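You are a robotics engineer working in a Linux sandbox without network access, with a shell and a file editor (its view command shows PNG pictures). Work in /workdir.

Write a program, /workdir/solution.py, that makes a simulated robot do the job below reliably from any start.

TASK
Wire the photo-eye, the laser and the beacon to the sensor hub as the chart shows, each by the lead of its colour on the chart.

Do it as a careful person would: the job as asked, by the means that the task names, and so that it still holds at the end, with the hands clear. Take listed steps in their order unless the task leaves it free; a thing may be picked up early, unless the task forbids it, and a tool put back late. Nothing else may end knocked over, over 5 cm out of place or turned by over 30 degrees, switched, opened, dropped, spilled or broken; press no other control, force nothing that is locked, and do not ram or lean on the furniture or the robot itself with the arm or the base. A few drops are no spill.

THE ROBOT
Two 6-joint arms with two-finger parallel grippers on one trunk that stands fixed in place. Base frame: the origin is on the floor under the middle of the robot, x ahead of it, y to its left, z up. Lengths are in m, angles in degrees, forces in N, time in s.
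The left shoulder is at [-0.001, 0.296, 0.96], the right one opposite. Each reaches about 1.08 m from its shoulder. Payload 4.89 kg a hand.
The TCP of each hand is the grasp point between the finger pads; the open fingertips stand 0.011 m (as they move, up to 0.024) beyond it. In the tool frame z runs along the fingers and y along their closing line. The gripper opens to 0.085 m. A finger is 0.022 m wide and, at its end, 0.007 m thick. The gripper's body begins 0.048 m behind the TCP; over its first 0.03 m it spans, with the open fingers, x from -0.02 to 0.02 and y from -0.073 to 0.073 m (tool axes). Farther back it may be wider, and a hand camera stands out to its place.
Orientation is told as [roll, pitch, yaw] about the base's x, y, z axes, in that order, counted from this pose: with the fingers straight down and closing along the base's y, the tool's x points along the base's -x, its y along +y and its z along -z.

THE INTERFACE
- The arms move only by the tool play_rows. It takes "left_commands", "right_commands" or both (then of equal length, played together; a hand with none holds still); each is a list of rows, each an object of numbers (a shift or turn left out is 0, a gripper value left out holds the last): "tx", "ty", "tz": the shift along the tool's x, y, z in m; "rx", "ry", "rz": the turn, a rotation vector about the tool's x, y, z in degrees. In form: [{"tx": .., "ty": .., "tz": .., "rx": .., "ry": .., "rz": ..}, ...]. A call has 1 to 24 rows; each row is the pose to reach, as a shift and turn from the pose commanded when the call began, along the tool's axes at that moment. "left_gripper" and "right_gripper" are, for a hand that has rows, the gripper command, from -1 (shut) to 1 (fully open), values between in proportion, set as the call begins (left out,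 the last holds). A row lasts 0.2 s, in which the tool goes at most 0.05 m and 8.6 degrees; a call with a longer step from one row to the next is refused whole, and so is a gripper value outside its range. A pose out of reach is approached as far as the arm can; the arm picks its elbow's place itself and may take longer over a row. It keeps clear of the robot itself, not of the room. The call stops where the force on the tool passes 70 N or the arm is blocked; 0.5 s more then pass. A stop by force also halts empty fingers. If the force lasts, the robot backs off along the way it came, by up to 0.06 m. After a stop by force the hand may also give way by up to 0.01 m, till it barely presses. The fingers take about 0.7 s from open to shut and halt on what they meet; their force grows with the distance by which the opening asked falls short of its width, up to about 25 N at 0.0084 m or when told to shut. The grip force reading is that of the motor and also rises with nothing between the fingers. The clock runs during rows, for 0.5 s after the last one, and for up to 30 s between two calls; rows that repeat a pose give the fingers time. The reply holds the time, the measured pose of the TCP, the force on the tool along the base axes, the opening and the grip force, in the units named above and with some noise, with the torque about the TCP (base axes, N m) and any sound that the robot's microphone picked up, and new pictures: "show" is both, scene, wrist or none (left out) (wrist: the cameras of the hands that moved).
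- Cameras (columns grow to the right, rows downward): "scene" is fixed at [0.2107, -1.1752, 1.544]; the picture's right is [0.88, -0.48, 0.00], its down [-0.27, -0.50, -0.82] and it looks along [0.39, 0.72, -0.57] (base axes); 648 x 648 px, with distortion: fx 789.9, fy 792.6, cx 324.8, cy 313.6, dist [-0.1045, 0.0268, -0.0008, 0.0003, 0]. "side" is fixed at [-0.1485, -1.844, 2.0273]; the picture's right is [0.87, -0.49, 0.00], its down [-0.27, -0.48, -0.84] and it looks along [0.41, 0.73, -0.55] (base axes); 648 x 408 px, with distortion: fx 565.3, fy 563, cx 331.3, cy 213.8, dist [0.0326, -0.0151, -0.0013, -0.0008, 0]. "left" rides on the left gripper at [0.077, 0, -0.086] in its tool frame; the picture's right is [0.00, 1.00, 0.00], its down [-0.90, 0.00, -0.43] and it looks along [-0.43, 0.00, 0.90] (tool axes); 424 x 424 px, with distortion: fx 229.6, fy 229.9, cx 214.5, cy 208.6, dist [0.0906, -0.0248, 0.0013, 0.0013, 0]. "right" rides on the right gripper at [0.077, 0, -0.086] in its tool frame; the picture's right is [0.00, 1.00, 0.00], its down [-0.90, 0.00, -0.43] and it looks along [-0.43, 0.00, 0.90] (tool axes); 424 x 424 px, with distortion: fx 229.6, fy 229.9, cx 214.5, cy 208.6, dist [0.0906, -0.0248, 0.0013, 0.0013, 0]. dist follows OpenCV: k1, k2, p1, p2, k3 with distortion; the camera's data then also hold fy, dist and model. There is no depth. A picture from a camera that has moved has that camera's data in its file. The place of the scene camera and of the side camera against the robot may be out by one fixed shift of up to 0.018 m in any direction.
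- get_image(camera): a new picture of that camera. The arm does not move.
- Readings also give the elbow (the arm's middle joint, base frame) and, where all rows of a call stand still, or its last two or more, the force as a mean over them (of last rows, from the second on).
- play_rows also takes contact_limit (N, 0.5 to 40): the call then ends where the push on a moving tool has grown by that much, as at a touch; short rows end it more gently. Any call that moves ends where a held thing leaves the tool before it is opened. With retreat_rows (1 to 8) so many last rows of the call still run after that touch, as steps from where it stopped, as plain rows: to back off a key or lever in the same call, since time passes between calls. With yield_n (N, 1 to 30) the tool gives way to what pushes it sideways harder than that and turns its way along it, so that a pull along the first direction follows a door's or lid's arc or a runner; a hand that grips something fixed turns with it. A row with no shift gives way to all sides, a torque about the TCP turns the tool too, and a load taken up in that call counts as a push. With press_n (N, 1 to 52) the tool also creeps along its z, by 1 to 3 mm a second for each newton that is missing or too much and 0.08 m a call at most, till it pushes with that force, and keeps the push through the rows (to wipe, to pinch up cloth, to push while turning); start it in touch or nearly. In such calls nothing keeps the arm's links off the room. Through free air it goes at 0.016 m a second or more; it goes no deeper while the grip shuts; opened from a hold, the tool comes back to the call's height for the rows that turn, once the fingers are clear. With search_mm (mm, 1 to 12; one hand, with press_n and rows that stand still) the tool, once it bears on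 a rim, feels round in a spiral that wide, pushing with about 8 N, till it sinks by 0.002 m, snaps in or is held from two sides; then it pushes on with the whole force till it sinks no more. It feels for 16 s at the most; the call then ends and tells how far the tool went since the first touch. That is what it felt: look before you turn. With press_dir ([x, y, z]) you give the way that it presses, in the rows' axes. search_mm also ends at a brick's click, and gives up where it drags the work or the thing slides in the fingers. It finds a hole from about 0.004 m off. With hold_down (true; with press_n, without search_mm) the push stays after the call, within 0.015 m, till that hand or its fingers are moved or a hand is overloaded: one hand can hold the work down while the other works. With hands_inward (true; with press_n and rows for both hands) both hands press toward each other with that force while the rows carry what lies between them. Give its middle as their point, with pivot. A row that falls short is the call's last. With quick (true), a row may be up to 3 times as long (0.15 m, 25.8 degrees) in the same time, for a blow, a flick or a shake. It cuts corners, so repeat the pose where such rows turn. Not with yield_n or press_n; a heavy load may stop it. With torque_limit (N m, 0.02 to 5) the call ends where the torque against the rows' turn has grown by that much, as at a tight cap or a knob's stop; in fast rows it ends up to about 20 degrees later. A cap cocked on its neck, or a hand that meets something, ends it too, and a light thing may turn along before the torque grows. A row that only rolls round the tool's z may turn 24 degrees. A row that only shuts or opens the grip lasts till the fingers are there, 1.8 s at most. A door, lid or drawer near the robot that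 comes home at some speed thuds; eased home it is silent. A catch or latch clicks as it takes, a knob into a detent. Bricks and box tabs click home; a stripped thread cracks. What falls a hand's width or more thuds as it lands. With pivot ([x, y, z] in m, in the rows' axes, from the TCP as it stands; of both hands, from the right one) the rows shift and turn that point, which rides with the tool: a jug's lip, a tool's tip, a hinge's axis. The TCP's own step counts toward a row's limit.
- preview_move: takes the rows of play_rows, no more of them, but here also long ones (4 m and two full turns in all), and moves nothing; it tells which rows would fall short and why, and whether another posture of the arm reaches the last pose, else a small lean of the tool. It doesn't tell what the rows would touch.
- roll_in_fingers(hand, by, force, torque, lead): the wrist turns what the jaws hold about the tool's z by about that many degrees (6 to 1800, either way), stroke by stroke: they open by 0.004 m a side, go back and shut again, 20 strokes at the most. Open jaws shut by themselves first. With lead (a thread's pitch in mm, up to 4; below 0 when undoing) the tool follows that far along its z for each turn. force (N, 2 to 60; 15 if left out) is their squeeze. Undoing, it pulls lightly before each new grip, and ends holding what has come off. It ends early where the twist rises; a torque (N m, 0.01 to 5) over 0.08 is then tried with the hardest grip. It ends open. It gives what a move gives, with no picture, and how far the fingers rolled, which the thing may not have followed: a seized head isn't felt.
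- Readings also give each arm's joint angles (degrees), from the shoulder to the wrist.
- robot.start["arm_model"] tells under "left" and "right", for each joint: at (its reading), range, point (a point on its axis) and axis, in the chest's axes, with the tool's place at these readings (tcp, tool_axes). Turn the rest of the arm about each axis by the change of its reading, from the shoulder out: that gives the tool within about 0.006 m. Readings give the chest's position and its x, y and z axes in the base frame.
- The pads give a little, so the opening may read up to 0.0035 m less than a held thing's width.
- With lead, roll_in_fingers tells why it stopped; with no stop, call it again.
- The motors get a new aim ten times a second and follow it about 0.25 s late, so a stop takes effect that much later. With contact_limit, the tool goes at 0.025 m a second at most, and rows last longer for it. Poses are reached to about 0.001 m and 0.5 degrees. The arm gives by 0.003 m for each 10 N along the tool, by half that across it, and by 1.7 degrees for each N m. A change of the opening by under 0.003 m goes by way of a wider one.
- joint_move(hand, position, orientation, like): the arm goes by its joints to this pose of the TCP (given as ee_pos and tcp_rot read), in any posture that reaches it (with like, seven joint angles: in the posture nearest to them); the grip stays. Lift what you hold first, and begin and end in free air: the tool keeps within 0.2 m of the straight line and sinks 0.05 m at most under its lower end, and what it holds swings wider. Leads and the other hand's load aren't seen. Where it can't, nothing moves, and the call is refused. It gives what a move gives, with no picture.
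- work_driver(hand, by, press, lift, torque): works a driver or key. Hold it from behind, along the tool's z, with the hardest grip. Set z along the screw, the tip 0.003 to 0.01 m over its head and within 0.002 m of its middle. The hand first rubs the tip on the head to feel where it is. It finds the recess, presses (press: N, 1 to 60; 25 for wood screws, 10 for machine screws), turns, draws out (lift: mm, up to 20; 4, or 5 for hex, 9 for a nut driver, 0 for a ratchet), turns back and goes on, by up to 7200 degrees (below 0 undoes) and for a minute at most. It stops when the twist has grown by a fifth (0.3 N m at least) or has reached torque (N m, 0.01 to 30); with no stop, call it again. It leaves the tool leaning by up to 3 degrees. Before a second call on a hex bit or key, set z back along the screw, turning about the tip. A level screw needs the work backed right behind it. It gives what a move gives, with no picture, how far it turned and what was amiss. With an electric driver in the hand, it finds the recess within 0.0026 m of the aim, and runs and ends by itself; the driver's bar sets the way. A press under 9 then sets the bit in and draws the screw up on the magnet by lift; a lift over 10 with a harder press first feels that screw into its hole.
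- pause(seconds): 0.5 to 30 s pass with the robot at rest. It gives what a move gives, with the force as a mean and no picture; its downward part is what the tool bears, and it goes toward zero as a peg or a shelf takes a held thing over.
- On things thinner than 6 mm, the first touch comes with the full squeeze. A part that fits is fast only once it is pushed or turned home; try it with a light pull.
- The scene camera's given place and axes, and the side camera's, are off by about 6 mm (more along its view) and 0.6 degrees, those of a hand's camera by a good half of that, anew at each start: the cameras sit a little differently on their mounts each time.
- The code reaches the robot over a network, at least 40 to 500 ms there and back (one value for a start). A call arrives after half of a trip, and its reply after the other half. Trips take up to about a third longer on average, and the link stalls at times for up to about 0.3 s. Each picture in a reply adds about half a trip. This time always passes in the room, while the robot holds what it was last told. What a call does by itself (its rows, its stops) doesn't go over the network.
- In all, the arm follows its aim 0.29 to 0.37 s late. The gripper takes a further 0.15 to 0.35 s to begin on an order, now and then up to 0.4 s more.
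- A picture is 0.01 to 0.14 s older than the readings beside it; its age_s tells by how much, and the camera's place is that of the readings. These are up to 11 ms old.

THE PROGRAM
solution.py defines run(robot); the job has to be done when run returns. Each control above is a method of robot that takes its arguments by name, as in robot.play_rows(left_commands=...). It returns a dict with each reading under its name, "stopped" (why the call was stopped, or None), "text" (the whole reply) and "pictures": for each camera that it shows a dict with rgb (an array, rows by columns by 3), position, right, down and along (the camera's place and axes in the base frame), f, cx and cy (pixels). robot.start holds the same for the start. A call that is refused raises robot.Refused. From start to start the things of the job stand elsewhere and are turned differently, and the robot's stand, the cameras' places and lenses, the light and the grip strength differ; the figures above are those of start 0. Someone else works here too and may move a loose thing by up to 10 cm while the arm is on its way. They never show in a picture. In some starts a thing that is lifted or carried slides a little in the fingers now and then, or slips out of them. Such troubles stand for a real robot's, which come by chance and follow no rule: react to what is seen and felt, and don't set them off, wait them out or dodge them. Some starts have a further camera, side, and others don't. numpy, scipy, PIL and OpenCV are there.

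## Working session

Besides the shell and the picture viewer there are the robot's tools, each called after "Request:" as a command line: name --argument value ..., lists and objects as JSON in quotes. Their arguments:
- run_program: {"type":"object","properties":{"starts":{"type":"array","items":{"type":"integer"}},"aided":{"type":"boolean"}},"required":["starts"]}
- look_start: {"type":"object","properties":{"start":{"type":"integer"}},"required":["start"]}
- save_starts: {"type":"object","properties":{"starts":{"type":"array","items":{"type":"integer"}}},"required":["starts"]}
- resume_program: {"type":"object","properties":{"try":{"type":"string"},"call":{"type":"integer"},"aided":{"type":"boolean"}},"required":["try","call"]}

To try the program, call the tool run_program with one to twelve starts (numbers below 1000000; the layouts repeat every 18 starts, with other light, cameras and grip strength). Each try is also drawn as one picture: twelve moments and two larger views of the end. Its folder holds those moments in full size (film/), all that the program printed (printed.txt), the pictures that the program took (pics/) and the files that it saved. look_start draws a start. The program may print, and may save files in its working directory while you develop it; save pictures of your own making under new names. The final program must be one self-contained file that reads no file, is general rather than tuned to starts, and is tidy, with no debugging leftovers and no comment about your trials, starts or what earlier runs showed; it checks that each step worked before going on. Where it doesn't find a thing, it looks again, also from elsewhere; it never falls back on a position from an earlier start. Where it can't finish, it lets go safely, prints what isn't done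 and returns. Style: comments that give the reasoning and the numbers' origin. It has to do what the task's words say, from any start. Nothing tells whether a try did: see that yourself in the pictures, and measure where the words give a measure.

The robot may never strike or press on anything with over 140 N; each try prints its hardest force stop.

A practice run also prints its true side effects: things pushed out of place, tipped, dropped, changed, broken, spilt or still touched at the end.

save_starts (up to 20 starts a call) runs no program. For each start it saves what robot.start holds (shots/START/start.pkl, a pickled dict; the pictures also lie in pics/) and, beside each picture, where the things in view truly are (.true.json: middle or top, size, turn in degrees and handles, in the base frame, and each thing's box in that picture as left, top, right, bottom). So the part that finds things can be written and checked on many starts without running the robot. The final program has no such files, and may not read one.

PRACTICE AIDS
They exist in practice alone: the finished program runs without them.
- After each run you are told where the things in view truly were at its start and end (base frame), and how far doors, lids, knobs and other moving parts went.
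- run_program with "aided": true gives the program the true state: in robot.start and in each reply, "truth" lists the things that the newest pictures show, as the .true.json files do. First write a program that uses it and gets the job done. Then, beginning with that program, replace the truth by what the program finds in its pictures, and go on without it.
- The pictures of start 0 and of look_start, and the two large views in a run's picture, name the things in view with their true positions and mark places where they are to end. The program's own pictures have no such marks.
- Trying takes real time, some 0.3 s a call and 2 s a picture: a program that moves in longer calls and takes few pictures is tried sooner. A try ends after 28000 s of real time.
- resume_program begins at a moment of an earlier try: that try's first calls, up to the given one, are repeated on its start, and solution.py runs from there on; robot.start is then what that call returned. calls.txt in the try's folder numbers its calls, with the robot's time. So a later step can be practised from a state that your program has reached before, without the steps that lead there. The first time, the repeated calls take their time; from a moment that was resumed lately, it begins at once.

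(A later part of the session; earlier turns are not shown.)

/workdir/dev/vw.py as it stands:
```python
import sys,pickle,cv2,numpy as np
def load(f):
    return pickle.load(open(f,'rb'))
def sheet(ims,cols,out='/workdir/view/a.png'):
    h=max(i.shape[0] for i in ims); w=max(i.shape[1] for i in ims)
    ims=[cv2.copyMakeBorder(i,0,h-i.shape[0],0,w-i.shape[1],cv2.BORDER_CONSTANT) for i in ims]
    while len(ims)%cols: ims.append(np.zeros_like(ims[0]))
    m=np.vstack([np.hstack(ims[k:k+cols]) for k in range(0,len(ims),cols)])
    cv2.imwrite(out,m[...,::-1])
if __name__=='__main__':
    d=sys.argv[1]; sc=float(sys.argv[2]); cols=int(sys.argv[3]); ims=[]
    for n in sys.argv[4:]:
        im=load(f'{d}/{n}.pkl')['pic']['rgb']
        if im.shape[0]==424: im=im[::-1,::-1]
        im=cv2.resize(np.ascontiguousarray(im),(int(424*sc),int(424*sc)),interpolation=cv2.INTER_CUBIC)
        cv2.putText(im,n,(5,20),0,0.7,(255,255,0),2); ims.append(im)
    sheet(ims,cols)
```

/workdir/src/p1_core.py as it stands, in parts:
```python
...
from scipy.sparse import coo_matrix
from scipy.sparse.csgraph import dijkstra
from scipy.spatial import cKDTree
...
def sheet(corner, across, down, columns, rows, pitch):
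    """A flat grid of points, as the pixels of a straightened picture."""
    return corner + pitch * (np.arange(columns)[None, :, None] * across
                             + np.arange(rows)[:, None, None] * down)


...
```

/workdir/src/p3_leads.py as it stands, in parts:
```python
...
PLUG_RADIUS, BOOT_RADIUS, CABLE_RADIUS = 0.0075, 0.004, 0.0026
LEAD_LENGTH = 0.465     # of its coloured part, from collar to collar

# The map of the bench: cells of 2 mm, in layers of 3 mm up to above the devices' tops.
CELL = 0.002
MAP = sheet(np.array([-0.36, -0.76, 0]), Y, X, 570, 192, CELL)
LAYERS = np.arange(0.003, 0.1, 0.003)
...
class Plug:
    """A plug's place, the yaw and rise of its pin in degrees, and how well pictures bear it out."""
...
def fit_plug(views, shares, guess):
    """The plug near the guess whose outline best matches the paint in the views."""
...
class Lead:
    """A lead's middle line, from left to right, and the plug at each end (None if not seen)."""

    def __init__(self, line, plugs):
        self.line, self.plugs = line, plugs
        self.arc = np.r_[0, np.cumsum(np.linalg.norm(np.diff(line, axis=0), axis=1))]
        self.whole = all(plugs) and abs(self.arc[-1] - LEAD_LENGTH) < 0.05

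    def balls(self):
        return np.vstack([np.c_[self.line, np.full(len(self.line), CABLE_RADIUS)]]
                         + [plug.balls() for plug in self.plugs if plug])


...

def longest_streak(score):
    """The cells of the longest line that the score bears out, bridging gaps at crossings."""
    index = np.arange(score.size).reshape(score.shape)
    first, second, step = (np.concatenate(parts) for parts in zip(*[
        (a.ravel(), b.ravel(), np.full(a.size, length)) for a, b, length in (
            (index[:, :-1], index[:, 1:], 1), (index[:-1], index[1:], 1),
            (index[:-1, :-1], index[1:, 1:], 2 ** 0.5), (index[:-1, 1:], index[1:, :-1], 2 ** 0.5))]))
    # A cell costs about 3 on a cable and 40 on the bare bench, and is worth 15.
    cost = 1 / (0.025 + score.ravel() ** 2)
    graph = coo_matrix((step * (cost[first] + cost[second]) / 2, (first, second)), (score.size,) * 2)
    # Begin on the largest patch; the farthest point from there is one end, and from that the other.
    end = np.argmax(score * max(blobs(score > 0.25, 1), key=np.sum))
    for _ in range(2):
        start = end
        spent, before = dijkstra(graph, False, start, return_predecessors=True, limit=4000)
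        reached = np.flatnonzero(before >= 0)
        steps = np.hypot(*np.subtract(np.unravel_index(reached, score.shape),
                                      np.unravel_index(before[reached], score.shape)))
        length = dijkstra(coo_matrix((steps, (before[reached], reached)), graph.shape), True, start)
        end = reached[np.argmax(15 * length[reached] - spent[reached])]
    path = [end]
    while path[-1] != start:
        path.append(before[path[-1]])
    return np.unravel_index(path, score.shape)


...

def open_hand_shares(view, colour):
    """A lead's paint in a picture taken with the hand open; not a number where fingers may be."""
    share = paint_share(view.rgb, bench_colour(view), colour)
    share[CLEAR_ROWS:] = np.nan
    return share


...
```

```bash
cd /workdir && for f in dev/hook.py dev/lib.py dev/t1.py dev/t3.py dev/e5.py; do echo "=== $f"; cat $f; done; nproc; free -g
```

```text
=== dev/hook.py


# ==== development recorder (not part of the final program)
import pickle as _pk, time as _tm
_run = run
class _Rec:
    def __init__(s, r): s._r = r; s.start = r.start; s.Refused = r.Refused; s.log = [('start', {}, r.start)]
    def __getattr__(s, n):
        f = getattr(s._r, n)
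        def g(**k):
            o = f(**k); s.log.append((n, k, o)); return o
        return g
def run(robot):
    r = _Rec(robot)
    try: _run(r)
    finally: _pk.dump(r.log, open('log.pkl', 'wb'))
=== dev/lib.py
import sys,pickle,glob,numpy as np,cv2
sys.path.insert(0,'/workdir/dev')
from vw import sheet as vsheet
def load_src():
    g={}
    for f in sorted(glob.glob('/workdir/src/p*.py')): exec(compile(open(f).read(),f,'exec'),g)
    return g
globals().update(load_src())
def LOG(d): return pickle.load(open(f'/workdir/runs/{d}/log.pkl','rb'))
def mkview(o,origin=np.zeros(3),frame=np.eye(3),err=np.zeros(6)):
    class R:
        start=o
        def get_image(s,camera): return o
    h=Hand(R(),'right'); h.origin=origin; h.frame=frame; h.camera_error=err; return h.look()
def pics(log): return [o for n,k,o in log if n=='get_image' and 'right' in o['pictures']]
def flip(im,sc=1): return cv2.resize(np.ascontiguousarray(im[::-1,::-1]),None,fx=sc,fy=sc,interpolation=cv2.INTER_CUBIC if sc>1 else cv2.INTER_AREA)
def truth_plugs(os_):
    T={}
    for o in os_:
        for t in o.get('truth') or []:
            if 'plug' in t['name']: T[(t['name'],round(t['centre'][0],2),round(t['centre'][1],2))]=t
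    return list(T.values())
def plug_err(p,colour,T,origin,frame):
    c=origin+frame@(p.place+0.0055*p.axis); T=[t for t in T if t['name'].startswith(colour)]
    if not T: return 'no truth'
    t=min(T,key=lambda t:np.linalg.norm(t['centre']-c)); d=(c-t['centre'])@frame@turn(Z,p.yaw)*1000
    return f"[{d[0]:.1f} {d[1]:.1f} {d[2]:.1f} y{(p.yaw-t['yaw'])%180-90:.0f} r{p.rise:.0f}/{90-t['tilt']} m{p.match:.2f}]"
def draw_leads(views,leads,k=2):
    v=views[k]; pts=sheet(np.array([0.04,0.40,0.003]),-Y,-X,int(1.16/0.0013),int(0.4/0.0013),0.0013)
    im=np.zeros(pts.shape,np.uint8); best=np.full(pts.shape[:2],9.)
    for v in views:
        m=np.ones(v.rgb.shape[:2],np.float32); m[CLEAR_ROWS:]=0
        d=np.where(v.sample(m,pts)>0.99,np.linalg.norm(pts-v.place,axis=-1),9); w=d<best; im[w]=v.sample(v.rgb,pts)[w]; best=np.minimum(best,d)
    def px(p): return np.stack([(0.40-p[...,1])/0.0013,(0.04-p[...,0])/0.0013],-1).round().astype(np.int32)
    for c,L in leads.items():
        if not L: continue
        for p in L.line[::3]: cv2.circle(im,tuple(px(p)),1,(0,0,0) if p[2]<0.008 else (0,0,255) if p[2]<0.025 else (255,255,255),-1)
        for p in L.plugs:
            if p: cv2.line(im,tuple(px(p.place)),tuple(px(p.place+PIN_END*p.axis)),(255,0,255),1)
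    return im
=== dev/t1.py
from lib import *
import time
TR={0:(0.831,-0.310),2:(0.781,-0.260),7:(0.731,-0.260),9:(0.781,-0.310),12:(0.781,-0.26),16:(0.781,-0.26),107:(0.831,-0.31),115:(0.731,-0.26)}
CAL={}
for s in TR:
    P=pics(LOG(f'007_start{s}')); t0=time.time()
    dev=spot_devices([mkview(o) for o in P[:2]])
    class R: start=P[0]
    h=Hand(R(),'right'); rough=frame_roughly(h,dev)
    print(s,'coarse err',(h.origin-[*TR[s],0.72]).round(4),h.frame[1,0].round(3),end=' ')
    P=P[-13:]
    for it in range(2):
        views=[mkview(o,h.origin,h.frame,h.camera_error) for o in P[:6]]
        (x,z,sl),ys,err=fit_sockets(views)
        h.move_frame(np.array([x,0,z-SOCKET_HEIGHT]),-np.degrees(np.arctan(sl))); h.camera_error=h.camera_error+err
    views=[mkview(o,h.origin,h.frame,h.camera_error) for o in P[:6]]
    print([len(spot_rings(v)) for v in views],'\n   ',((h.origin-[*TR[s],0.72])*1000).round(1)[[0,2]],h.frame[1,0].round(4),((ys+h.origin[1]-TR[s][1])*1000).round(1),(h.camera_error*1000).round(1))
    hub=[(y,hub_letter(views,y)) for y in ys if -0.13<y<0.06]
    b=bench_colour(mkview(P[9]))
    print('   ',chart_rows(mkview(P[6],h.origin,h.frame,h.camera_error),b,hub),round(time.time()-t0,1))
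    CAL[s]=(h.origin,h.frame,h.camera_error,ys)
pickle.dump(CAL,open('/workdir/dev/cal007.pkl','wb'))
=== dev/t3.py
from lib import *
import time
CAL=pickle.load(open('/workdir/dev/cal007.pkl','rb')); ims=[]
for s,(o0,fr,err,ys) in CAL.items():
    P=pics(LOG(f'007_start{s}'))[-5:]; t0=time.time()
    views=[mkview(o,o0,fr,err) for o in P]; L=trace_leads(views); T=truth_plugs(P)
    print(s,round(time.time()-t0,1))
    for c,l in L.items(): print('   ',c,round(l.arc[-1],3),l.whole,*[plug_err(p,c,T,o0,fr) if p else None for p in l.plugs])
    ims.append(draw_leads(views,L))
vsheet(ims,2)
=== dev/e5.py
def run(robot):
    left=Hand(robot,'left'); left.move(np.array([0.42,0.33,1.08]),rest=0)
    hand=Hand(robot,'right')
    L=find_rail(hand); print(L,hand.origin,hand.frame[:,0])
    for y in (0.17,0.02,-0.15): hand.look_from((-0.19,y,0.15),14)
    hand.look_from((-0.16,-0.13,0.19),38,35)
    hand.look_from((-0.14,-0.04,0.20),60,0)
    hand.look_from((-0.16,0.10,0.19),38,-35)
    hand.look_from((-0.22,0.0,0.32),0)
    hand.look_from((-0.10,-0.06,0.30),0)
    for k,y in enumerate((0.27,0.12,-0.03,-0.18,-0.33)):
        hand.look_from((-0.30 if k%2 else -0.13,y,0.32),50 if k%2 else 74)
2
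               total        used        free      shared  buff/cache   available
Mem:               3           0           3           0           0           3
Swap:              0           0           0
```

View /workdir/start0/pics/000_scene.png

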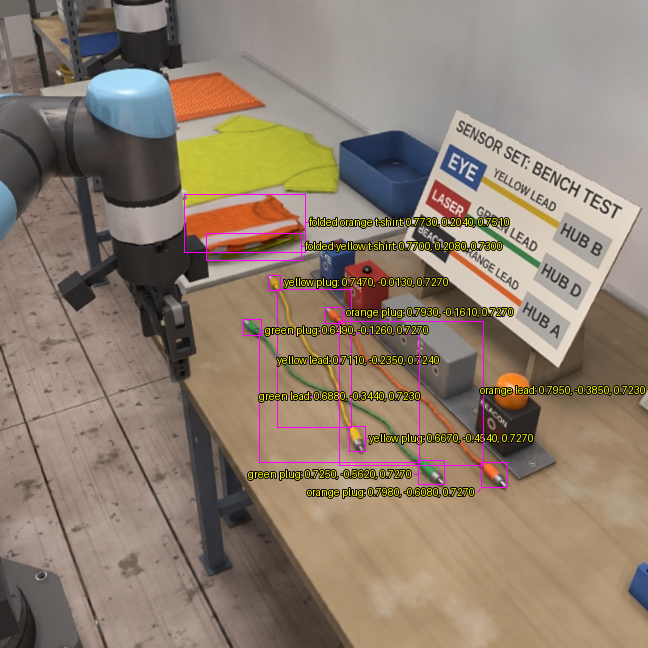

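```bash
cd /workdir && cat dev/vw.py dev/base.py dev/e3.py dev/e4.py; ls view runs/004_start0 runs/004_start0/film; cd dev && python t3.py
```

```text
import sys,pickle,cv2,numpy as np
def load(f):
    return pickle.load(open(f,'rb'))
def sheet(ims,cols,out='/workdir/view/a.png'):
    h=max(i.shape[0] for i in ims); w=max(i.shape[1] for i in ims)
    ims=[cv2.copyMakeBorder(i,0,h-i.shape[0],0,w-i.shape[1],cv2.BORDER_CONSTANT) for i in ims]
    while len(ims)%cols: ims.append(np.zeros_like(ims[0]))
    m=np.vstack([np.hstack(ims[k:k+cols]) for k in range(0,len(ims),cols)])
    cv2.imwrite(out,m[...,::-1])
if __name__=='__main__':
    d=sys.argv[1]; sc=float(sys.argv[2]); cols=int(sys.argv[3]); ims=[]
    for n in sys.argv[4:]:
        im=load(f'{d}/{n}.pkl')['pic']['rgb']
        if im.shape[0]==424: im=im[::-1,::-1]
        im=cv2.resize(np.ascontiguousarray(im),(int(424*sc),int(424*sc)),interpolation=cv2.INTER_CUBIC)
        cv2.putText(im,n,(5,20),0,0.7,(255,255,0),2); ims.append(im)
    sheet(ims,cols)
import numpy as np, cv2, pickle
from scipy.spatial.transform import Rotation as Rot
R0=np.diag([-1.,1.,-1.])
def rpy(r,p,y): return Rot.from_euler('xyz',[r,p,y],degrees=True).as_matrix()@R0
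class Arm:
    def __init__(s,robot,hand):
        s.r=robot; s.h=hand; s.take(robot.start); s.cp=s.p.copy(); s.cR=s.R.copy(); s.n=0
    def take(s,o):
        s.o=o; s.p=np.array(o[s.h+'_ee_pos']); s.R=rpy(*o[s.h+'_tcp_rot']); s.f=np.array(o[s.h+'_wrist_force']); s.op=o[s.h+'_opening']
    def rows(s,p,R,step=0.04,ang=7.,hold=1):
        d=s.cR.T@(np.array(p)-s.cp); w=Rot.from_matrix(s.cR.T@R).as_rotvec(degrees=True)
        n=int(max(1,np.ceil(np.linalg.norm(d)/step),np.ceil(np.linalg.norm(w)/ang)))
        return [dict(zip(('tx','ty','tz','rx','ry','rz'),map(float,np.r_[d,w]*min(1,(i+1)/n)))) for i in range(n+hold)]
    def go(s,p,R=None,grip=None,step=0.04,ang=7.,hold=1,**kw):
        p=np.array(p,float); R=s.cR if R is None else R
        rows=s.rows(p,R,step,ang,hold)
        if len(rows)>24:
            w=Rot.from_matrix(s.cR.T@R).as_rotvec()
            s.go((p+s.cp)/2,s.cR@Rot.from_rotvec(w/2).as_matrix(),grip,step,ang,0)
            return s.go(p,R,grip,step,ang,hold,**kw)
        a={s.h+'_commands':rows}
        if grip is not None: a[s.h+'_gripper']=grip
        o=s.r.play_rows(**a,**kw); s.take(o)
        if o['stopped']:
            print('STOP',o['stopped']); s.cp=s.p.copy(); s.cR=s.R.copy()
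        else: s.cp=p; s.cR=R
        return o
    def pic(s,name,cam=None):
        cam=cam or s.h
        o=s.r.get_image(camera=cam); P=o['pictures'][cam]
        pickle.dump(dict(pic=P,p=s.p,R=s.R,truth=o.get('truth'),op=s.op),open(name+'.pkl','wb'))
        return P
def G(w): return w/0.0425-1
def st(A,t=''):
    o=A.o; print(t,'t',o['time'],'p',A.p,o[A.h+'_tcp_rot'],'F',A.f,'op',A.op,{k:v for k,v in o.items() if 'sound' in k or 'hear' in k or 'micro' in k},[l for l in o['text'].split('\n') if 'sound' in l or 'click' in l])
def plugs(robot,A,col):
    T={}
    for c in ('scene','right','side'):
        for t in robot.get_image(camera=c)['truth']: T[(t['name'],round(t['centre'][0],2),round(t['centre'][1],2))]=t
    L=[t for t in T.values() if t['name']==col+' lead'][0]; out=[]
    for t in T.values():
        if t['name']==col+' plug':
            c=np.array(t['centre']); e=min(np.array(L['corners']),key=lambda e:np.linalg.norm(e-c))
            y=t['yaw']+90
            if (c-e)[:2]@[np.cos(np.radians(y)),np.sin(np.radians(y))]<0: y+=180
            out.append((c,(y+180)%360-180))
    print(col,out); return out
SY=dict(eye=-0.065,laser=-0.165,A=-0.2825,B=-0.3275,C=-0.3725,D=-0.4175,beacon=-0.555)
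def do(robot,A,c,yaw,s,tag):
    d=np.array([np.cos(np.radians(yaw)),np.sin(np.radians(yaw)),0])
    p=np.r_[c[:2],0.745]-0.006*d
    A.go(np.r_[A.cp[:2],0.86]); A.go(np.r_[p[:2],0.86],rpy(0,0,yaw),grip=G(0.028),hold=0)
    A.go(p+[0,0,0.03]); A.go(p,step=0.01,hold=2,contact_limit=8); st(A,'down')
    A.go(p,grip=-1,hold=5); st(A,'shut')
    A.go(p+[0,0,0.07],step=0.015)
    z=0.745+0.7665-0.7275
    A.go([0.831-0.06,SY[s],z+0.03],rpy(0,0,0),step=0.02,hold=0)
    A.go([0.831-0.04,SY[s],z],step=0.01,hold=2); st(A,'pre')
    A.go([0.831-0.01,SY[s],z],step=0.002,contact_limit=18); st(A,'in')
    x=A.p[0]
    if tag=='0':
        for k in range(3): A.go(A.cp+[0.002,0,0],step=0.002,hold=2); st(A,'more')
        for k in range(9): A.go(A.cp-[0.0015,0,0],step=0.002,hold=2); st(A,'pull')
        A.go([0.831-0.01,SY[s],z],step=0.002,contact_limit=25); st(A,'in')
    A.go(A.p,grip=G(0.028),hold=4); st(A,'open')
    A.go(A.cp+[-0.005,0,0.06],step=0.015)
    A.go([0.66,-0.33,1.0]); A.pic('w'+tag)
def run(robot):
    A=Arm(robot,'right'); B=Arm(robot,'left')
    B.go([0.45,0.3,1.07]); A.go([0.66,-0.33,1.0]); k=0
    for col,a,b in (('yellow','eye','B'),('green','laser','D'),('orange','A','beacon')):
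        P=plugs(robot,A,col); c,y=max(P,key=lambda t:t[0][1]); do(robot,A,c,y,a,str(k)); k+=1
        P=plugs(robot,A,col); c,y=min(P,key=lambda t:t[0][2]); do(robot,A,c,y,b,str(k)); k+=1
        if col=='green': break
def G(w): return w/0.0425-1
def st(A,t=''):
    o=A.o; print(t,'t',o['time'],'p',A.p,o[A.h+'_tcp_rot'],'F',A.f,'op',A.op,o[A.h+'_gripper_force'],o.get('heard'))
def tr(robot,A,n):
    o=robot.get_image(camera='scene'); pickle.dump(dict(pic=o['pictures']['scene']),open(n+'.pkl','wb'))
    print('   ',[(t['centre'],t['yaw'],t['tilt']) for t in o['truth'] if t['name']=='orange plug'])
def run(robot):
    A=Arm(robot,'right')
    p=np.array([0.8025,-0.485,0.745]); R=rpy(0,0,-95)
    A.go([0.78,-0.485,0.88],R,grip=G(0.016)); A.go(p+[0,0,0.1],hold=0); A.go(p+[0,0,0.02],step=0.02,hold=2); st(A); A.pic('h0')
    A.go(p-[0,0,0.006],step=0.003,contact_limit=4); st(A,'touch')
    A.go(A.cp+[0,0,0.0007],grip=-1,hold=4); st(A,'shut'); A.pic('h1')
    A.go(A.cp+[0,0,0.015],step=0.01); st(A)
    A.go(A.cp+[-0.07,0,0.01],step=0.015); st(A); tr(robot,A,'t0')
    A.go([0.68,-0.72,0.90],step=0.02); st(A); tr(robot,A,'t1')
    A.go([0.62,-0.80,1.0],step=0.02); st(A); tr(robot,A,'t2')
    A.go([0.62,-0.70,1.13],step=0.02); st(A); tr(robot,A,'t3')
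    A.go([0.60,-0.35,1.13],step=0.03); st(A); tr(robot,A,'t4')
    A.go([0.60,-0.40,1.0],step=0.02); st(A); tr(robot,A,'t5')
    A.go([0.60,-0.55,0.85],step=0.02); st(A); tr(robot,A,'t6')
    A.go([0.60,-0.63,0.75],step=0.02); st(A); tr(robot,A,'t7')
    A.go(A.cp,grip=G(0.03),hold=3); A.go([0.62,-0.45,1.0],rpy(0,0,0),grip=1); A.pic('h2'); tr(robot,A,'t8')
runs/004_start0:
calls.txt
film
film.png
pics
printed.txt
solution.py
w0.pkl
w1.pkl
w2.pkl
w3.pkl

runs/004_start0/film:
00_0s.png
01_10s.png
02_23s.png
03_35s.png
04_47s.png
05_58s.png
06_79s.png
07_85s.png
08_96s.png
09_108s.png
10_120s.png
11_135s.png

view:
a.png
m0.png
m1.png
m2.png
0 3.6
    yellow 0.474 True [-0.3 0.9 1.5 y4 r7/0 m0.80] [-0.2 -0.1 0.6 y2 r2/0 m0.83]
    green 0.468 True [1.2 0.4 1.2 y2 r3/0 m0.87] [-0.3 -0.5 0.6 y2 r2/0 m0.86]
    orange 0.471 True [-0.4 0.6 1.2 y0 r1/0 m0.73] [-0.7 0.0 1.0 y2 r2/0 m0.74]
2 3.0
    yellow 0.471 True [-1.0 1.3 1.5 y3 r6/0 m0.81] [-0.3 0.1 0.2 y2 r2/0 m0.81]
    green 0.467 True [-0.3 0.9 1.0 y2 r4/0 m0.88] [-0.0 -0.4 0.4 y2 r3/0 m0.87]
    orange 0.476 True [-0.8 1.2 0.7 y1 r0/3 m0.68] [-1.3 -0.6 0.6 y2 r2/0 m0.71]
7 3.0
    yellow 0.473 True [0.1 1.1 1.8 y2 r6/0 m0.81] [0.8 0.4 0.7 y2 r4/0 m0.81]
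    green 0.468 True [-0.1 0.1 0.7 y2 r2/0 m0.85] [0.9 0.5 1.1 y1 r5/0 m0.87]
    orange 0.473 True [-0.6 0.6 1.1 y1 r2/0 m0.76] [-0.4 0.5 1.4 y1 r5/0 m0.75]
9 3.3
    yellow 0.473 True [-1.1 0.5 0.7 y2 r4/0 m0.79] [0.8 0.7 0.7 y2 r3/0 m0.81]
    green 0.467 True [-0.1 0.4 1.4 y2 r4/0 m0.87] [1.4 0.1 0.7 y2 r3/0 m0.86]
    orange 0.668 False [-0.6 -1.8 2.3 y-1 r3/0 m0.77] [0.3 0.9 1.0 y2 r2/0 m0.73]
12 3.1
    yellow 0.472 True [0.1 -0.9 1.8 y2 r5/0 m0.82] [-0.4 1.2 1.9 y2 r4/0 m0.82]
    green 0.464 True [0.6 -1.0 0.7 y2 r2/0 m0.88] [-0.2 1.2 2.0 y2 r3/0 m0.88]
    orange 0.47 True [-0.2 -1.4 0.8 y0 r-1/2 m0.72] [-1.5 0.3 2.7 y2 r3/0 m0.72]
16 2.9
    yellow 0.474 True [0.3 1.0 1.3 y3 r8/0 m0.80] [-0.1 -0.8 0.6 y2 r-1/3 m0.82]
    green 0.471 True [1.5 1.1 0.6 y3 r4/0 m0.80] [0.0 -0.1 1.7 y3 r3/0 m0.85]
    orange 0.474 True [0.0 0.6 1.3 y1 r2/0 m0.73] [-0.4 -0.9 1.6 y2 r4/0 m0.74]
107 3.0
    yellow 0.467 True [0.0 0.6 1.2 y2 r3/0 m0.80] [-0.4 -0.4 0.9 y1 r3/0 m0.82]
    green 0.467 True [1.3 0.1 1.9 y2 r4/0 m0.85] [0.7 -0.1 1.7 y2 r4/0 m0.87]
    orange 0.47 True [-0.6 0.0 0.9 y0 r1/0 m0.74] [-0.0 -0.5 1.9 y1 r4/0 m0.75]
115 2.7
    yellow 0.473 True [-0.9 -0.5 1.0 y2 r5/0 m0.78] [0.3 1.5 0.5 y3 r3/0 m0.79]
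    green 0.47 True [-0.0 -0.5 0.3 y2 r2/0 m0.83] [0.8 0.7 1.4 y1 r5/0 m0.85]
    orange 0.473 True [-0.7 0.0 0.8 y1 r1/0 m0.72] [-0.2 2.0 1.2 y2 r5/0 m0.70]
```

View /workdir/view/a.png

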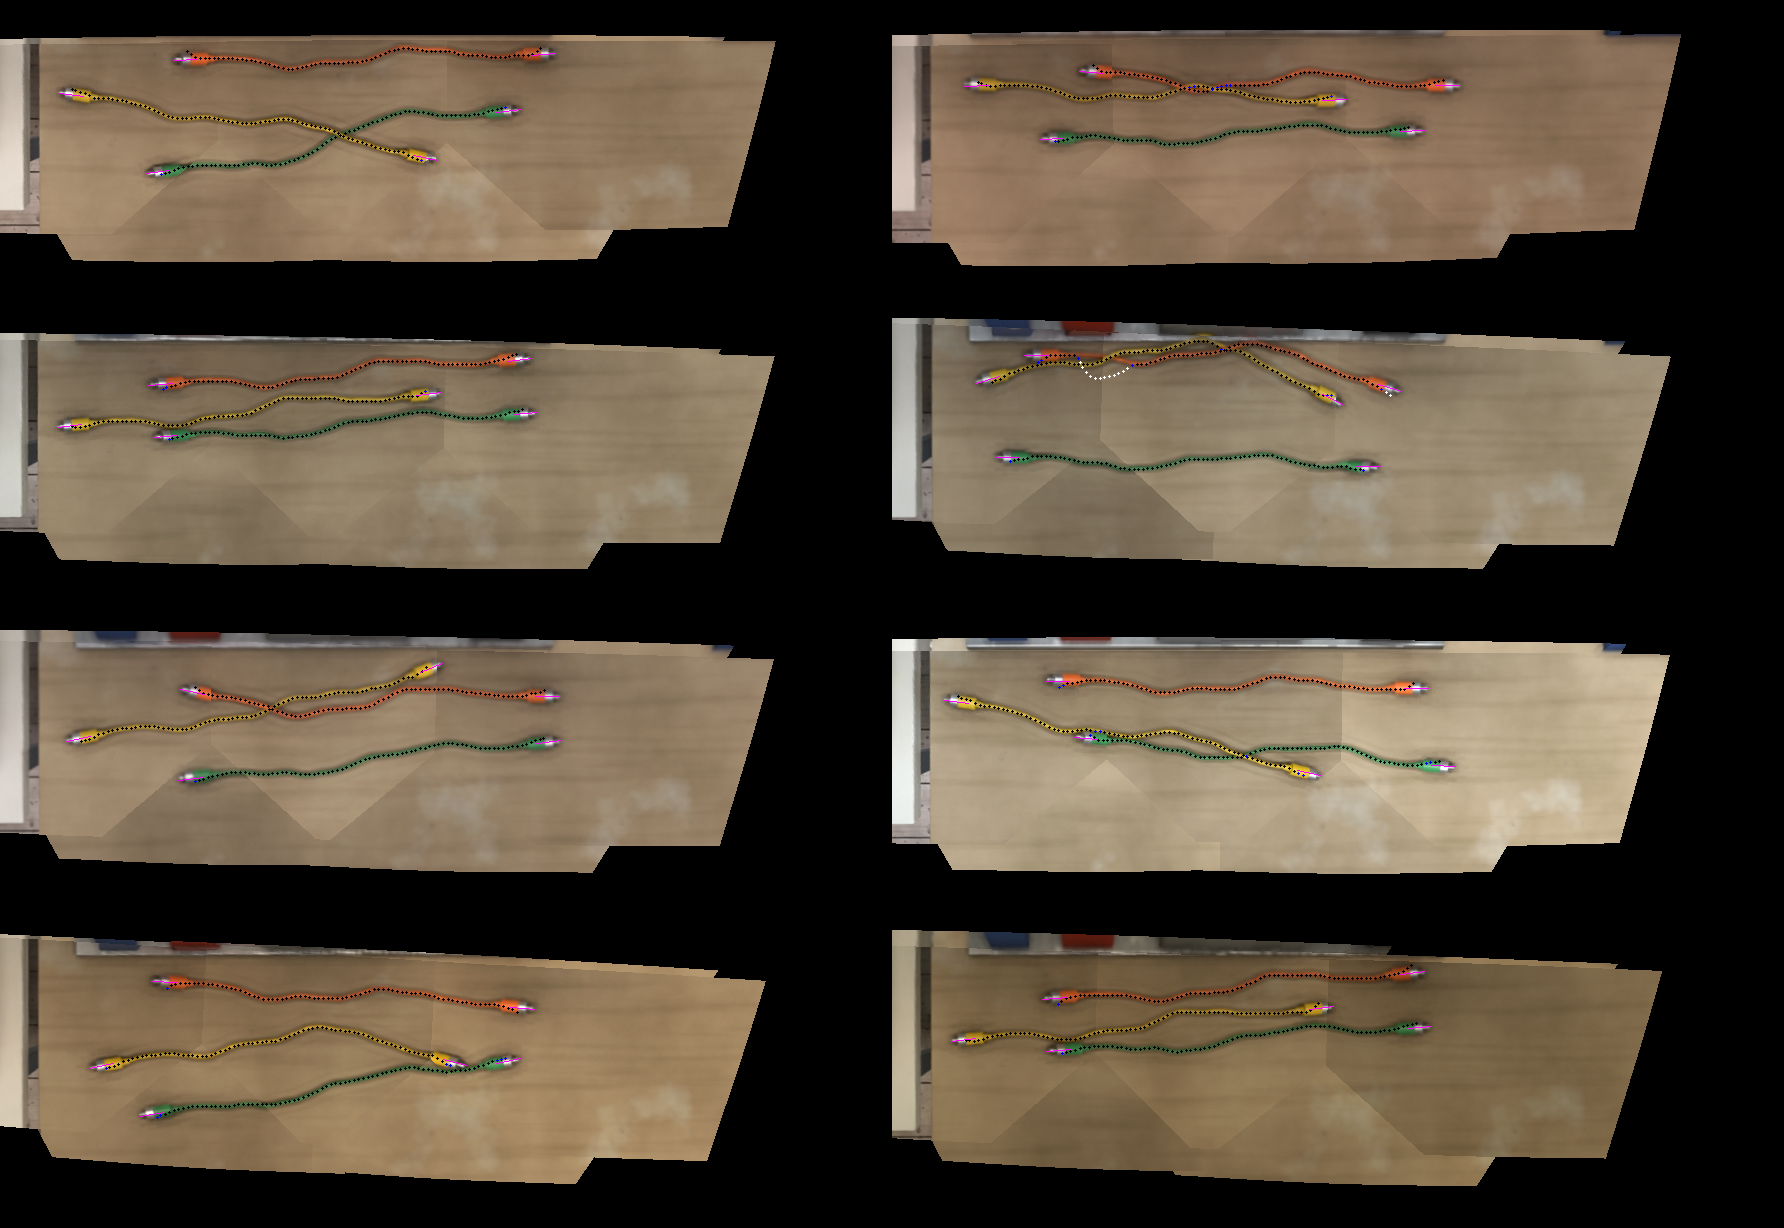

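View /workdir/runs/004_start0/film.png

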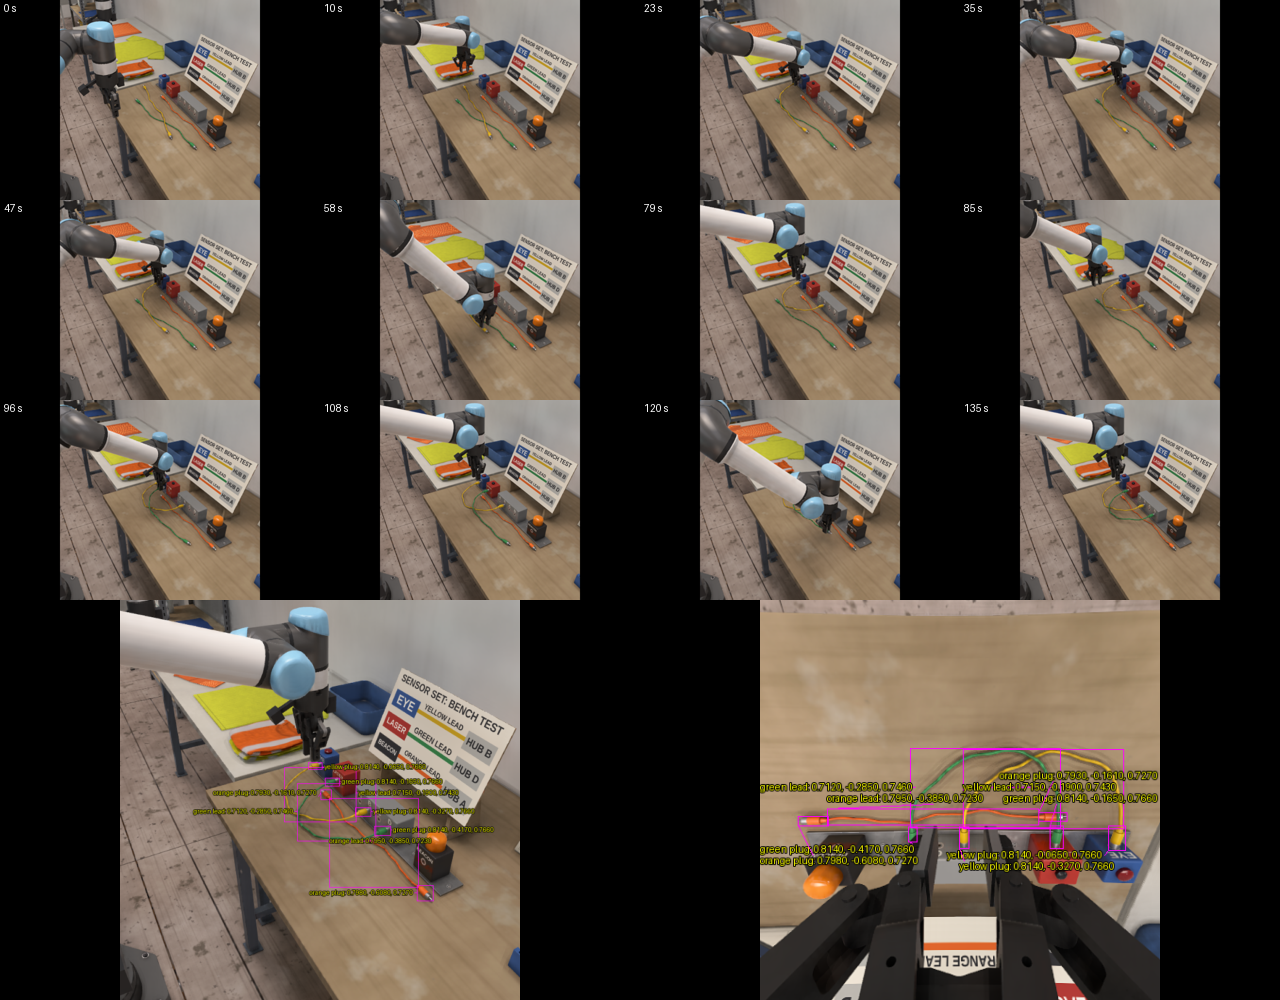

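```bash
cd /workdir && ls runs/003_start0 && cat runs/003_start0/printed.txt | cut -c1-220 && python dev/vw.py runs/003_start0 1.1 4 g0 g1 g2 g3 g4 g5 g6 && python -c "
import pickle
s=pickle.load(open('shots/0/start.pkl','rb'))
for j in s['arm_model']['right']['joints'] if 'joints' in s['arm_model']['right'] else s['arm_model']['right'].items(): print(j)
print(s.keys())"
```

```text
calls.txt
film
film.png
g0.pkl
g1.pkl
g2.pkl
g3.pkl
g4.pkl
g5.pkl
g6.pkl
l4.pkl
l6.pkl
pics
printed.txt
s4.pkl
solution.py
 t 5.4 p [ 0.5986 -0.2503  0.7704] [-0.1, 0.0, 0.0] F [-0.1  0.2  0. ] [0.0, -0.04, -0.03] op 0.0301 0.0 []
STOP stopped in row 11 (right hand): the force on the tool changed by as much as was asked; the commanded pose now lies on the row's line, as far along as the tool got
touch t 8.2 p [ 0.6002 -0.2502  0.7436] [-0.1, -0.1, -0.1] F [-0.3 -0.9  0.1] [0.01, 0.04, 0.0] op 0.0301 0.3 []
down t 15.3 p [ 0.7452 -0.0191  0.7446] [0.0, 0.0, 81.1] F [0.4 0.2 0.6] [-0.02, -0.04, 0.02] op 0.0301 0.0 []
shut t 17.7 p [ 0.7452 -0.0192  0.7446] [0.0, 0.0, 81.1] F [ 0.2 -0.3  0.6] [0.02, 0.0, 0.01] op 0.0149 24.5 []
up t 19.9 p [ 0.7456 -0.0179  0.7947] [0.0, 0.0, 81.1] F [ 0.   0.3 -0.7] [0.01, -0.01, 0.03] op 0.0149 24.3 []
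pre t 23.7 p [ 0.7695 -0.0662  0.7868] [0.1, 0.0, 0.3] F [-0.1  0.7 -0.7] [-0.02, 0.01, 0.01] op 0.0149 24.3 []
[('yellow plug', [0.775, -0.066, 0.77], -90.0, 90), ('yellow plug', [0.672, -0.431, 0.728], -172.0, 90), ('green plug', [0.648, -0.125, 0.728], 6.0, 90), ('green plug', [0.725, -0.562, 0.728], -176.0, 90), ('orange plug'
pre2 t 29.5 p [ 0.7897 -0.0669  0.7868] [0.1, 0.0, 0.3] F [0.5 0.4 0.4] [-0.02, 0.02, 0.05] op 0.0149 24.8 []
in t 31.0 p [ 0.7912 -0.0665  0.7866] [0.1, 0.0, 0.3] F [ 0.4 -1.1 -0.7] [-0.02, 0.02, 0.01] op 0.0149 24.9 []
in t 32.5 p [ 0.7926 -0.066   0.7867] [0.1, 0.0, 0.3] F [-0.1  0.2  0.1] [-0.02, 0.0, 0.02] op 0.0149 25.2 []
in t 34.0 p [ 0.7952 -0.0656  0.7866] [0.1, 0.0, 0.3] F [ 0.6 -0.6  0.3] [0.0, 0.0, 0.02] op 0.0149 25.3 []
in t 35.5 p [ 0.7972 -0.0659  0.7869] [0.1, 0.0, 0.3] F [-0.2 -1.   0.5] [0.01, 0.01, 0.03] op 0.0149 25.2 []
in t 36.9 p [ 0.7986 -0.0662  0.7866] [0.1, 0.1, 0.3] F [-4.  -0.9 -0.2] [-0.03, -0.02, -0.02] op 0.0149 24.7 []
in t 38.4 p [ 0.7988 -0.0655  0.7862] [0.1, 0.3, 0.3] F [-7.1 -1.6  0.1] [-0.01, 0.06, 0.02] op 0.0149 25.0 []
in t 39.9 p [ 0.8014 -0.065   0.7838] [0.1, 0.5, 0.4] F [-6.   1.1 -3.4] [0.0, 0.19, 0.04] op 0.0149 24.4 []
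in t 41.4 p [ 0.8028 -0.0653  0.784 ] [0.1, 0.7, 0.3] F [-7.5  0.1 -3.2] [-0.02, 0.21, -0.03] op 0.0149 24.6 []
in t 42.9 p [ 0.8033 -0.0654  0.784 ] [0.2, 0.6, 0.4] F [-9.1  1.4 -0.9] [0.0, 0.17, 0.04] op 0.0149 24.9 []
in t 44.3 p [ 0.8057 -0.0653  0.784 ] [0.1, 0.7, 0.4] F [-8.8  0.2 -2.7] [0.02, 0.21, 0.03] op 0.0149 25.0 []
in t 45.8 p [ 0.8077 -0.0654  0.7839] [0.1, 0.8, 0.4] F [-9.2  1.2 -4. ] [0.03, 0.26, 0.05] op 0.0149 24.6 []
in t 47.3 p [ 0.8082 -0.0653  0.784 ] [0.1, 0.9, 0.4] F [-15.    0.1  -3.1] [0.01, 0.26, 0.0] op 0.0149 25.2 []
[('yellow plug', [0.814, -0.065, 0.767], -89.0, 88), ('yellow plug', [0.671, -0.425, 0.728], -173.0, 90), ('green plug', [0.648, -0.125, 0.728], 6.0, 90), ('green plug', [0.725, -0.562, 0.728], -176.0, 90), ('orange plug
('at', [-33.26, -22.51, 0.0, 127.35, 104.84, 90.0, -33.26])
('range', [[-170.0, 170.0], [-95.0, 112.0], [0.0, 0.0], [2.0, 164.0], [-66.0, 273.0], [-170.0, 170.0], [-175.0, 175.0]])
('point', [[0.06, -0.42, 0.0], [0.1357, -0.3046, 0.0], [0.1357, -0.3046, 0.0], [-0.0722, -0.3249, 0.3926], [0.2446, -0.5327, 0.2922], [0.3143, -0.4265, 0.2922], [0.3979, -0.4814, 0.1922]])
('axis', [[0.0, 0.0, 1.0], [0.5485, 0.8362, 0.0], [0.0, 0.0, 0.0], [0.5485, 0.8362, 0.0], [-0.5485, -0.8362, 0.0], [-0.8362, 0.5485, 0.0], [0.0, 0.0, -1.0]])
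('slides', [False, False, False, False, False, False, False])
('tcp', [0.3979, -0.4814, 0.0502])
('tool_axes', [[-1.0, 0.0, 0.0], [0.0, 1.0, 0.0], [0.0, 0.0, -1.0]])
dict_keys(['stopped', 'text', 'time', 'left_ee_pos', 'left_tcp_rot', 'left_wrist_force', 'left_wrist_torque', 'left_opening', 'left_gripper_force', 'left_joint angles', 'left_elbow', 'right_ee_pos', 'right_tcp_rot', 'right_wrist_force', 'right_wrist_torque', 'right_opening', 'right_gripper_force', 'right_joint angles', 'right_elbow', 'chest position', 'chest axes', 'pictures', 'arm_model'])
```

View /workdir/view/a.png

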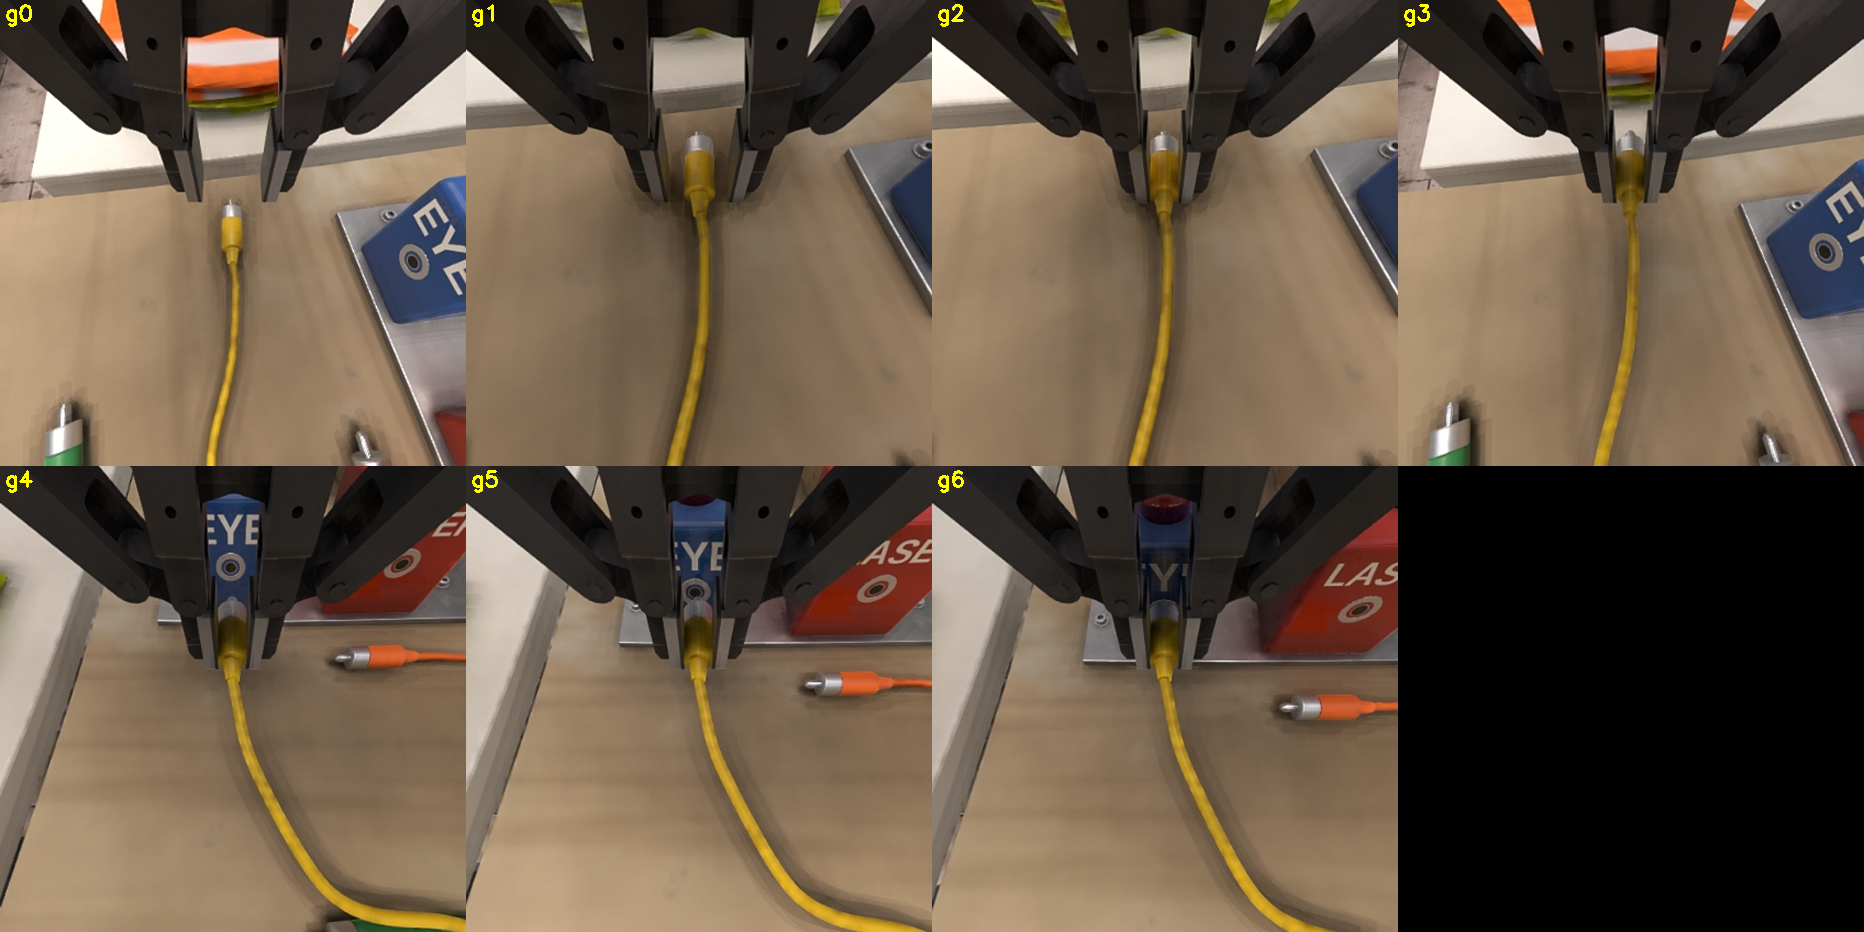

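```bash
cd /workdir && python - <<'EOF'
s=open('src/p3_leads.py').read()
a=s.index('def longest_streak'); b=s.index('def open_hand_shares')
new='''def longest_streak(points, score):
    """The longest line that the points and their scores bear out, bridging gaps at crossings."""
    first, second = cKDTree(points).query_pairs(0.05, output_type="ndarray").T
    step = np.linalg.norm(points[first] - points[second], axis=1)
    # A metre costs about 3 along a clear cable and 40 across a gap, and is worth 15.
    cost = 1 / (0.025 + score ** 2)
    cost = step * (cost[first] + cost[second]) / 2 + 35 * np.maximum(step - 2 * CELL, 0)
    graph = coo_matrix((cost, (first, second)), (len(points),) * 2)
    best, most = [], 0
    for end in np.unique(connected_components(graph, False)[1], return_index=True)[1]:
        # From any point of a patch the farthest is one end, and from that the other.
        for _ in range(2):
            start = end
            spent, before = dijkstra(graph, False, start, return_predecessors=True)
            length = np.zeros(len(points))
            for k in np.argsort(spent)[1:np.isfinite(spent).sum()]:
                length[k] = length[before[k]] + np.linalg.norm(points[k, :2] - points[before[k], :2])
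            gain = 15 * length - spent
            end = np.argmax(gain)
        if gain[end] > most:
            best, most = [end], gain[end]
            while best[-1] != start:
                best.append(before[best[-1]])
    return points[best]


def arc_lengths(line):
    return np.r_[0, np.cumsum(np.linalg.norm(np.diff(line, axis=0), axis=1))]


def points_along(line, arcs):
    return np.stack([np.interp(arcs, arc_lengths(line), column) for column in line.T], -1)


def heading(vector):
    return np.degrees(np.arctan2(vector[..., 1], vector[..., 0]))


def trace_lead(views, shares, volume):
    """The lead whose paint the volume holds, or None if too little of it shows."""
    # Smoothing makes a cable's middle the best; of two heights that fit alike the lower is right.
    score = ndimage.gaussian_filter(volume, 0.7, mode="nearest") * np.float32(1 - 2 * LAYERS)[:, None, None]
    ridge = (score > 0.2) & ((score == ndimage.maximum_filter(score, (5, 3, 1)))
                             | (score == ndimage.maximum_filter(score, (5, 1, 3))))
    layers, rows, columns = np.nonzero(ridge)
    if len(layers) < 30:
        return None
    line = longest_streak(MAP[rows, columns] + np.outer(LAYERS[layers], Z), score[ridge])
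    if len(line) < 30:
        return None
    line = ndimage.gaussian_filter1d(line, 2, 0, mode="nearest")
    line[:, 2] = ndimage.median_filter(line[:, 2], 15, mode="mirror")
    line = points_along(line, np.arange(0, arc_lengths(line)[-1], CELL))
    plugs = []
    for part in (line, line[::-1]):
        # The line ends at the collar: 6 cells on is the body's middle, 18 cells on the cable.
        place = np.r_[part[6, :2], max(part[6, 2], PLUG_RADIUS)]
        plug = fit_plug(views, shares, Plug(place, heading(part[5] - part[18])))
        plugs.append(plug if plug.match > LEAST_MATCH else None)
    return Lead(line, plugs)


'''
s=s[:a]+new+s[b:]
s=s.replace('''    """A lead's middle line, from left to right, and the plug at each end (None if not seen)."""''','''    """A lead's middle line and the plug at each of its ends (None if not seen)."""''')
s=s.replace("self.arc = np.r_[0, np.cumsum(np.linalg.norm(np.diff(line, axis=0), axis=1))]","self.arc = arc_lengths(line)")
s=s.replace("LEAD_LENGTH = 0.465     # of its coloured part, from collar to collar\n","LEAD_LENGTH = 0.465     # of its coloured part, from collar to collar\nLEAST_MATCH = 0.6       # a plug's outline and its paint have 0.7 to 0.9 in common\n")
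s=s.replace("MAP = sheet(np.array([-0.36, -0.76, 0]), Y, X, 570, 192, CELL)","MAP = sheet(np.array([-0.36, -0.76, 0]), Y, X, 570, 181, CELL)")
open('src/p3_leads.py','w').write(s)
s=open('src/p1_core.py').read()
s=s.replace("from scipy.sparse.csgraph import dijkstra","from scipy.sparse.csgraph import connected_components, dijkstra")
open('src/p1_core.py','w').write(s)
EOF
cd dev && python t3.py
```

```text
0 3.0
    yellow 0.47 True [-0.2 -0.1 0.6 y2 r2/0 m0.83] [-0.3 0.9 1.5 y4 r7/0 m0.80]
    green 0.464 True [1.2 0.4 1.2 y2 r3/0 m0.87] [-0.3 -0.5 0.6 y2 r2/0 m0.86]
    orange 0.463 True [-0.4 0.7 1.1 y0 r1/0 m0.73] [-0.7 0.0 1.0 y2 r2/0 m0.74]
2 2.7
    yellow 0.464 True [-0.3 0.1 0.1 y2 r2/0 m0.81] [-1.0 1.3 1.5 y3 r6/0 m0.81]
    green 0.464 True [-0.3 0.9 1.0 y2 r4/0 m0.88] [-0.0 -0.4 0.4 y2 r3/0 m0.87]
    orange 0.464 True [-0.8 1.2 0.7 y1 r0/3 m0.68] [-1.3 -0.6 0.6 y2 r2/0 m0.71]
7 3.0
    yellow 0.468 True [0.1 1.1 1.8 y2 r6/0 m0.81] [0.8 0.4 0.7 y2 r4/0 m0.81]
    green 0.46 True [-0.1 0.1 0.7 y2 r2/0 m0.84] [0.9 0.5 1.1 y1 r5/0 m0.87]
    orange 0.546 False [-0.6 0.6 1.1 y1 r2/0 m0.76] None
9 2.6
    yellow 0.468 True [0.8 0.7 0.7 y2 r3/0 m0.81] [-1.1 0.5 0.8 y3 r4/0 m0.79]
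    green 0.462 True [-0.1 0.4 1.4 y2 r4/0 m0.87] [1.4 0.1 0.7 y2 r3/0 m0.86]
    orange 0.464 True [0.4 1.0 0.9 y2 r2/0 m0.73] [-0.6 -1.8 2.3 y-1 r3/0 m0.77]
12 2.4
    yellow 0.468 True [0.1 -0.9 1.8 y2 r5/0 m0.82] [-0.4 1.2 1.9 y2 r4/0 m0.82]
    green 0.464 True [0.6 -1.0 0.7 y2 r2/0 m0.88] [-0.2 1.2 2.0 y2 r3/0 m0.88]
    orange 0.46 True [-0.2 -1.4 0.8 y0 r-1/2 m0.72] [-1.5 0.3 2.7 y2 r3/0 m0.73]
16 2.5
    yellow 0.476 True [-0.1 -0.8 0.6 y2 r-1/3 m0.82] [0.3 1.0 1.3 y3 r8/0 m0.80]
    green 0.462 True [0.0 -0.1 1.7 y3 r3/0 m0.85] [1.5 1.1 0.6 y3 r4/0 m0.80]
    orange 0.466 True [0.0 0.6 1.3 y1 r2/0 m0.73] [-0.4 -0.9 1.6 y2 r4/0 m0.74]
107 2.3
    yellow 0.474 True [0.1 0.6 1.2 y2 r3/0 m0.80] [-0.4 -0.4 0.9 y1 r3/0 m0.82]
    green 0.464 True [1.3 0.1 1.9 y2 r4/0 m0.85] [0.7 -0.2 1.7 y2 r4/0 m0.87]
    orange 0.468 True [-0.0 -0.5 1.9 y1 r4/0 m0.75] [-0.6 0.0 0.9 y1 r1/0 m0.74]
115 2.6
    yellow 0.462 True [-0.9 -0.5 1.0 y2 r5/0 m0.78] [0.3 1.5 0.5 y3 r3/0 m0.79]
    green 0.47 True [-0.0 -0.5 0.3 y2 r2/0 m0.83] [0.8 0.7 1.4 y1 r5/0 m0.85]
    orange 0.61 False [-0.7 0.0 0.8 y1 r1/0 m0.72] None
```

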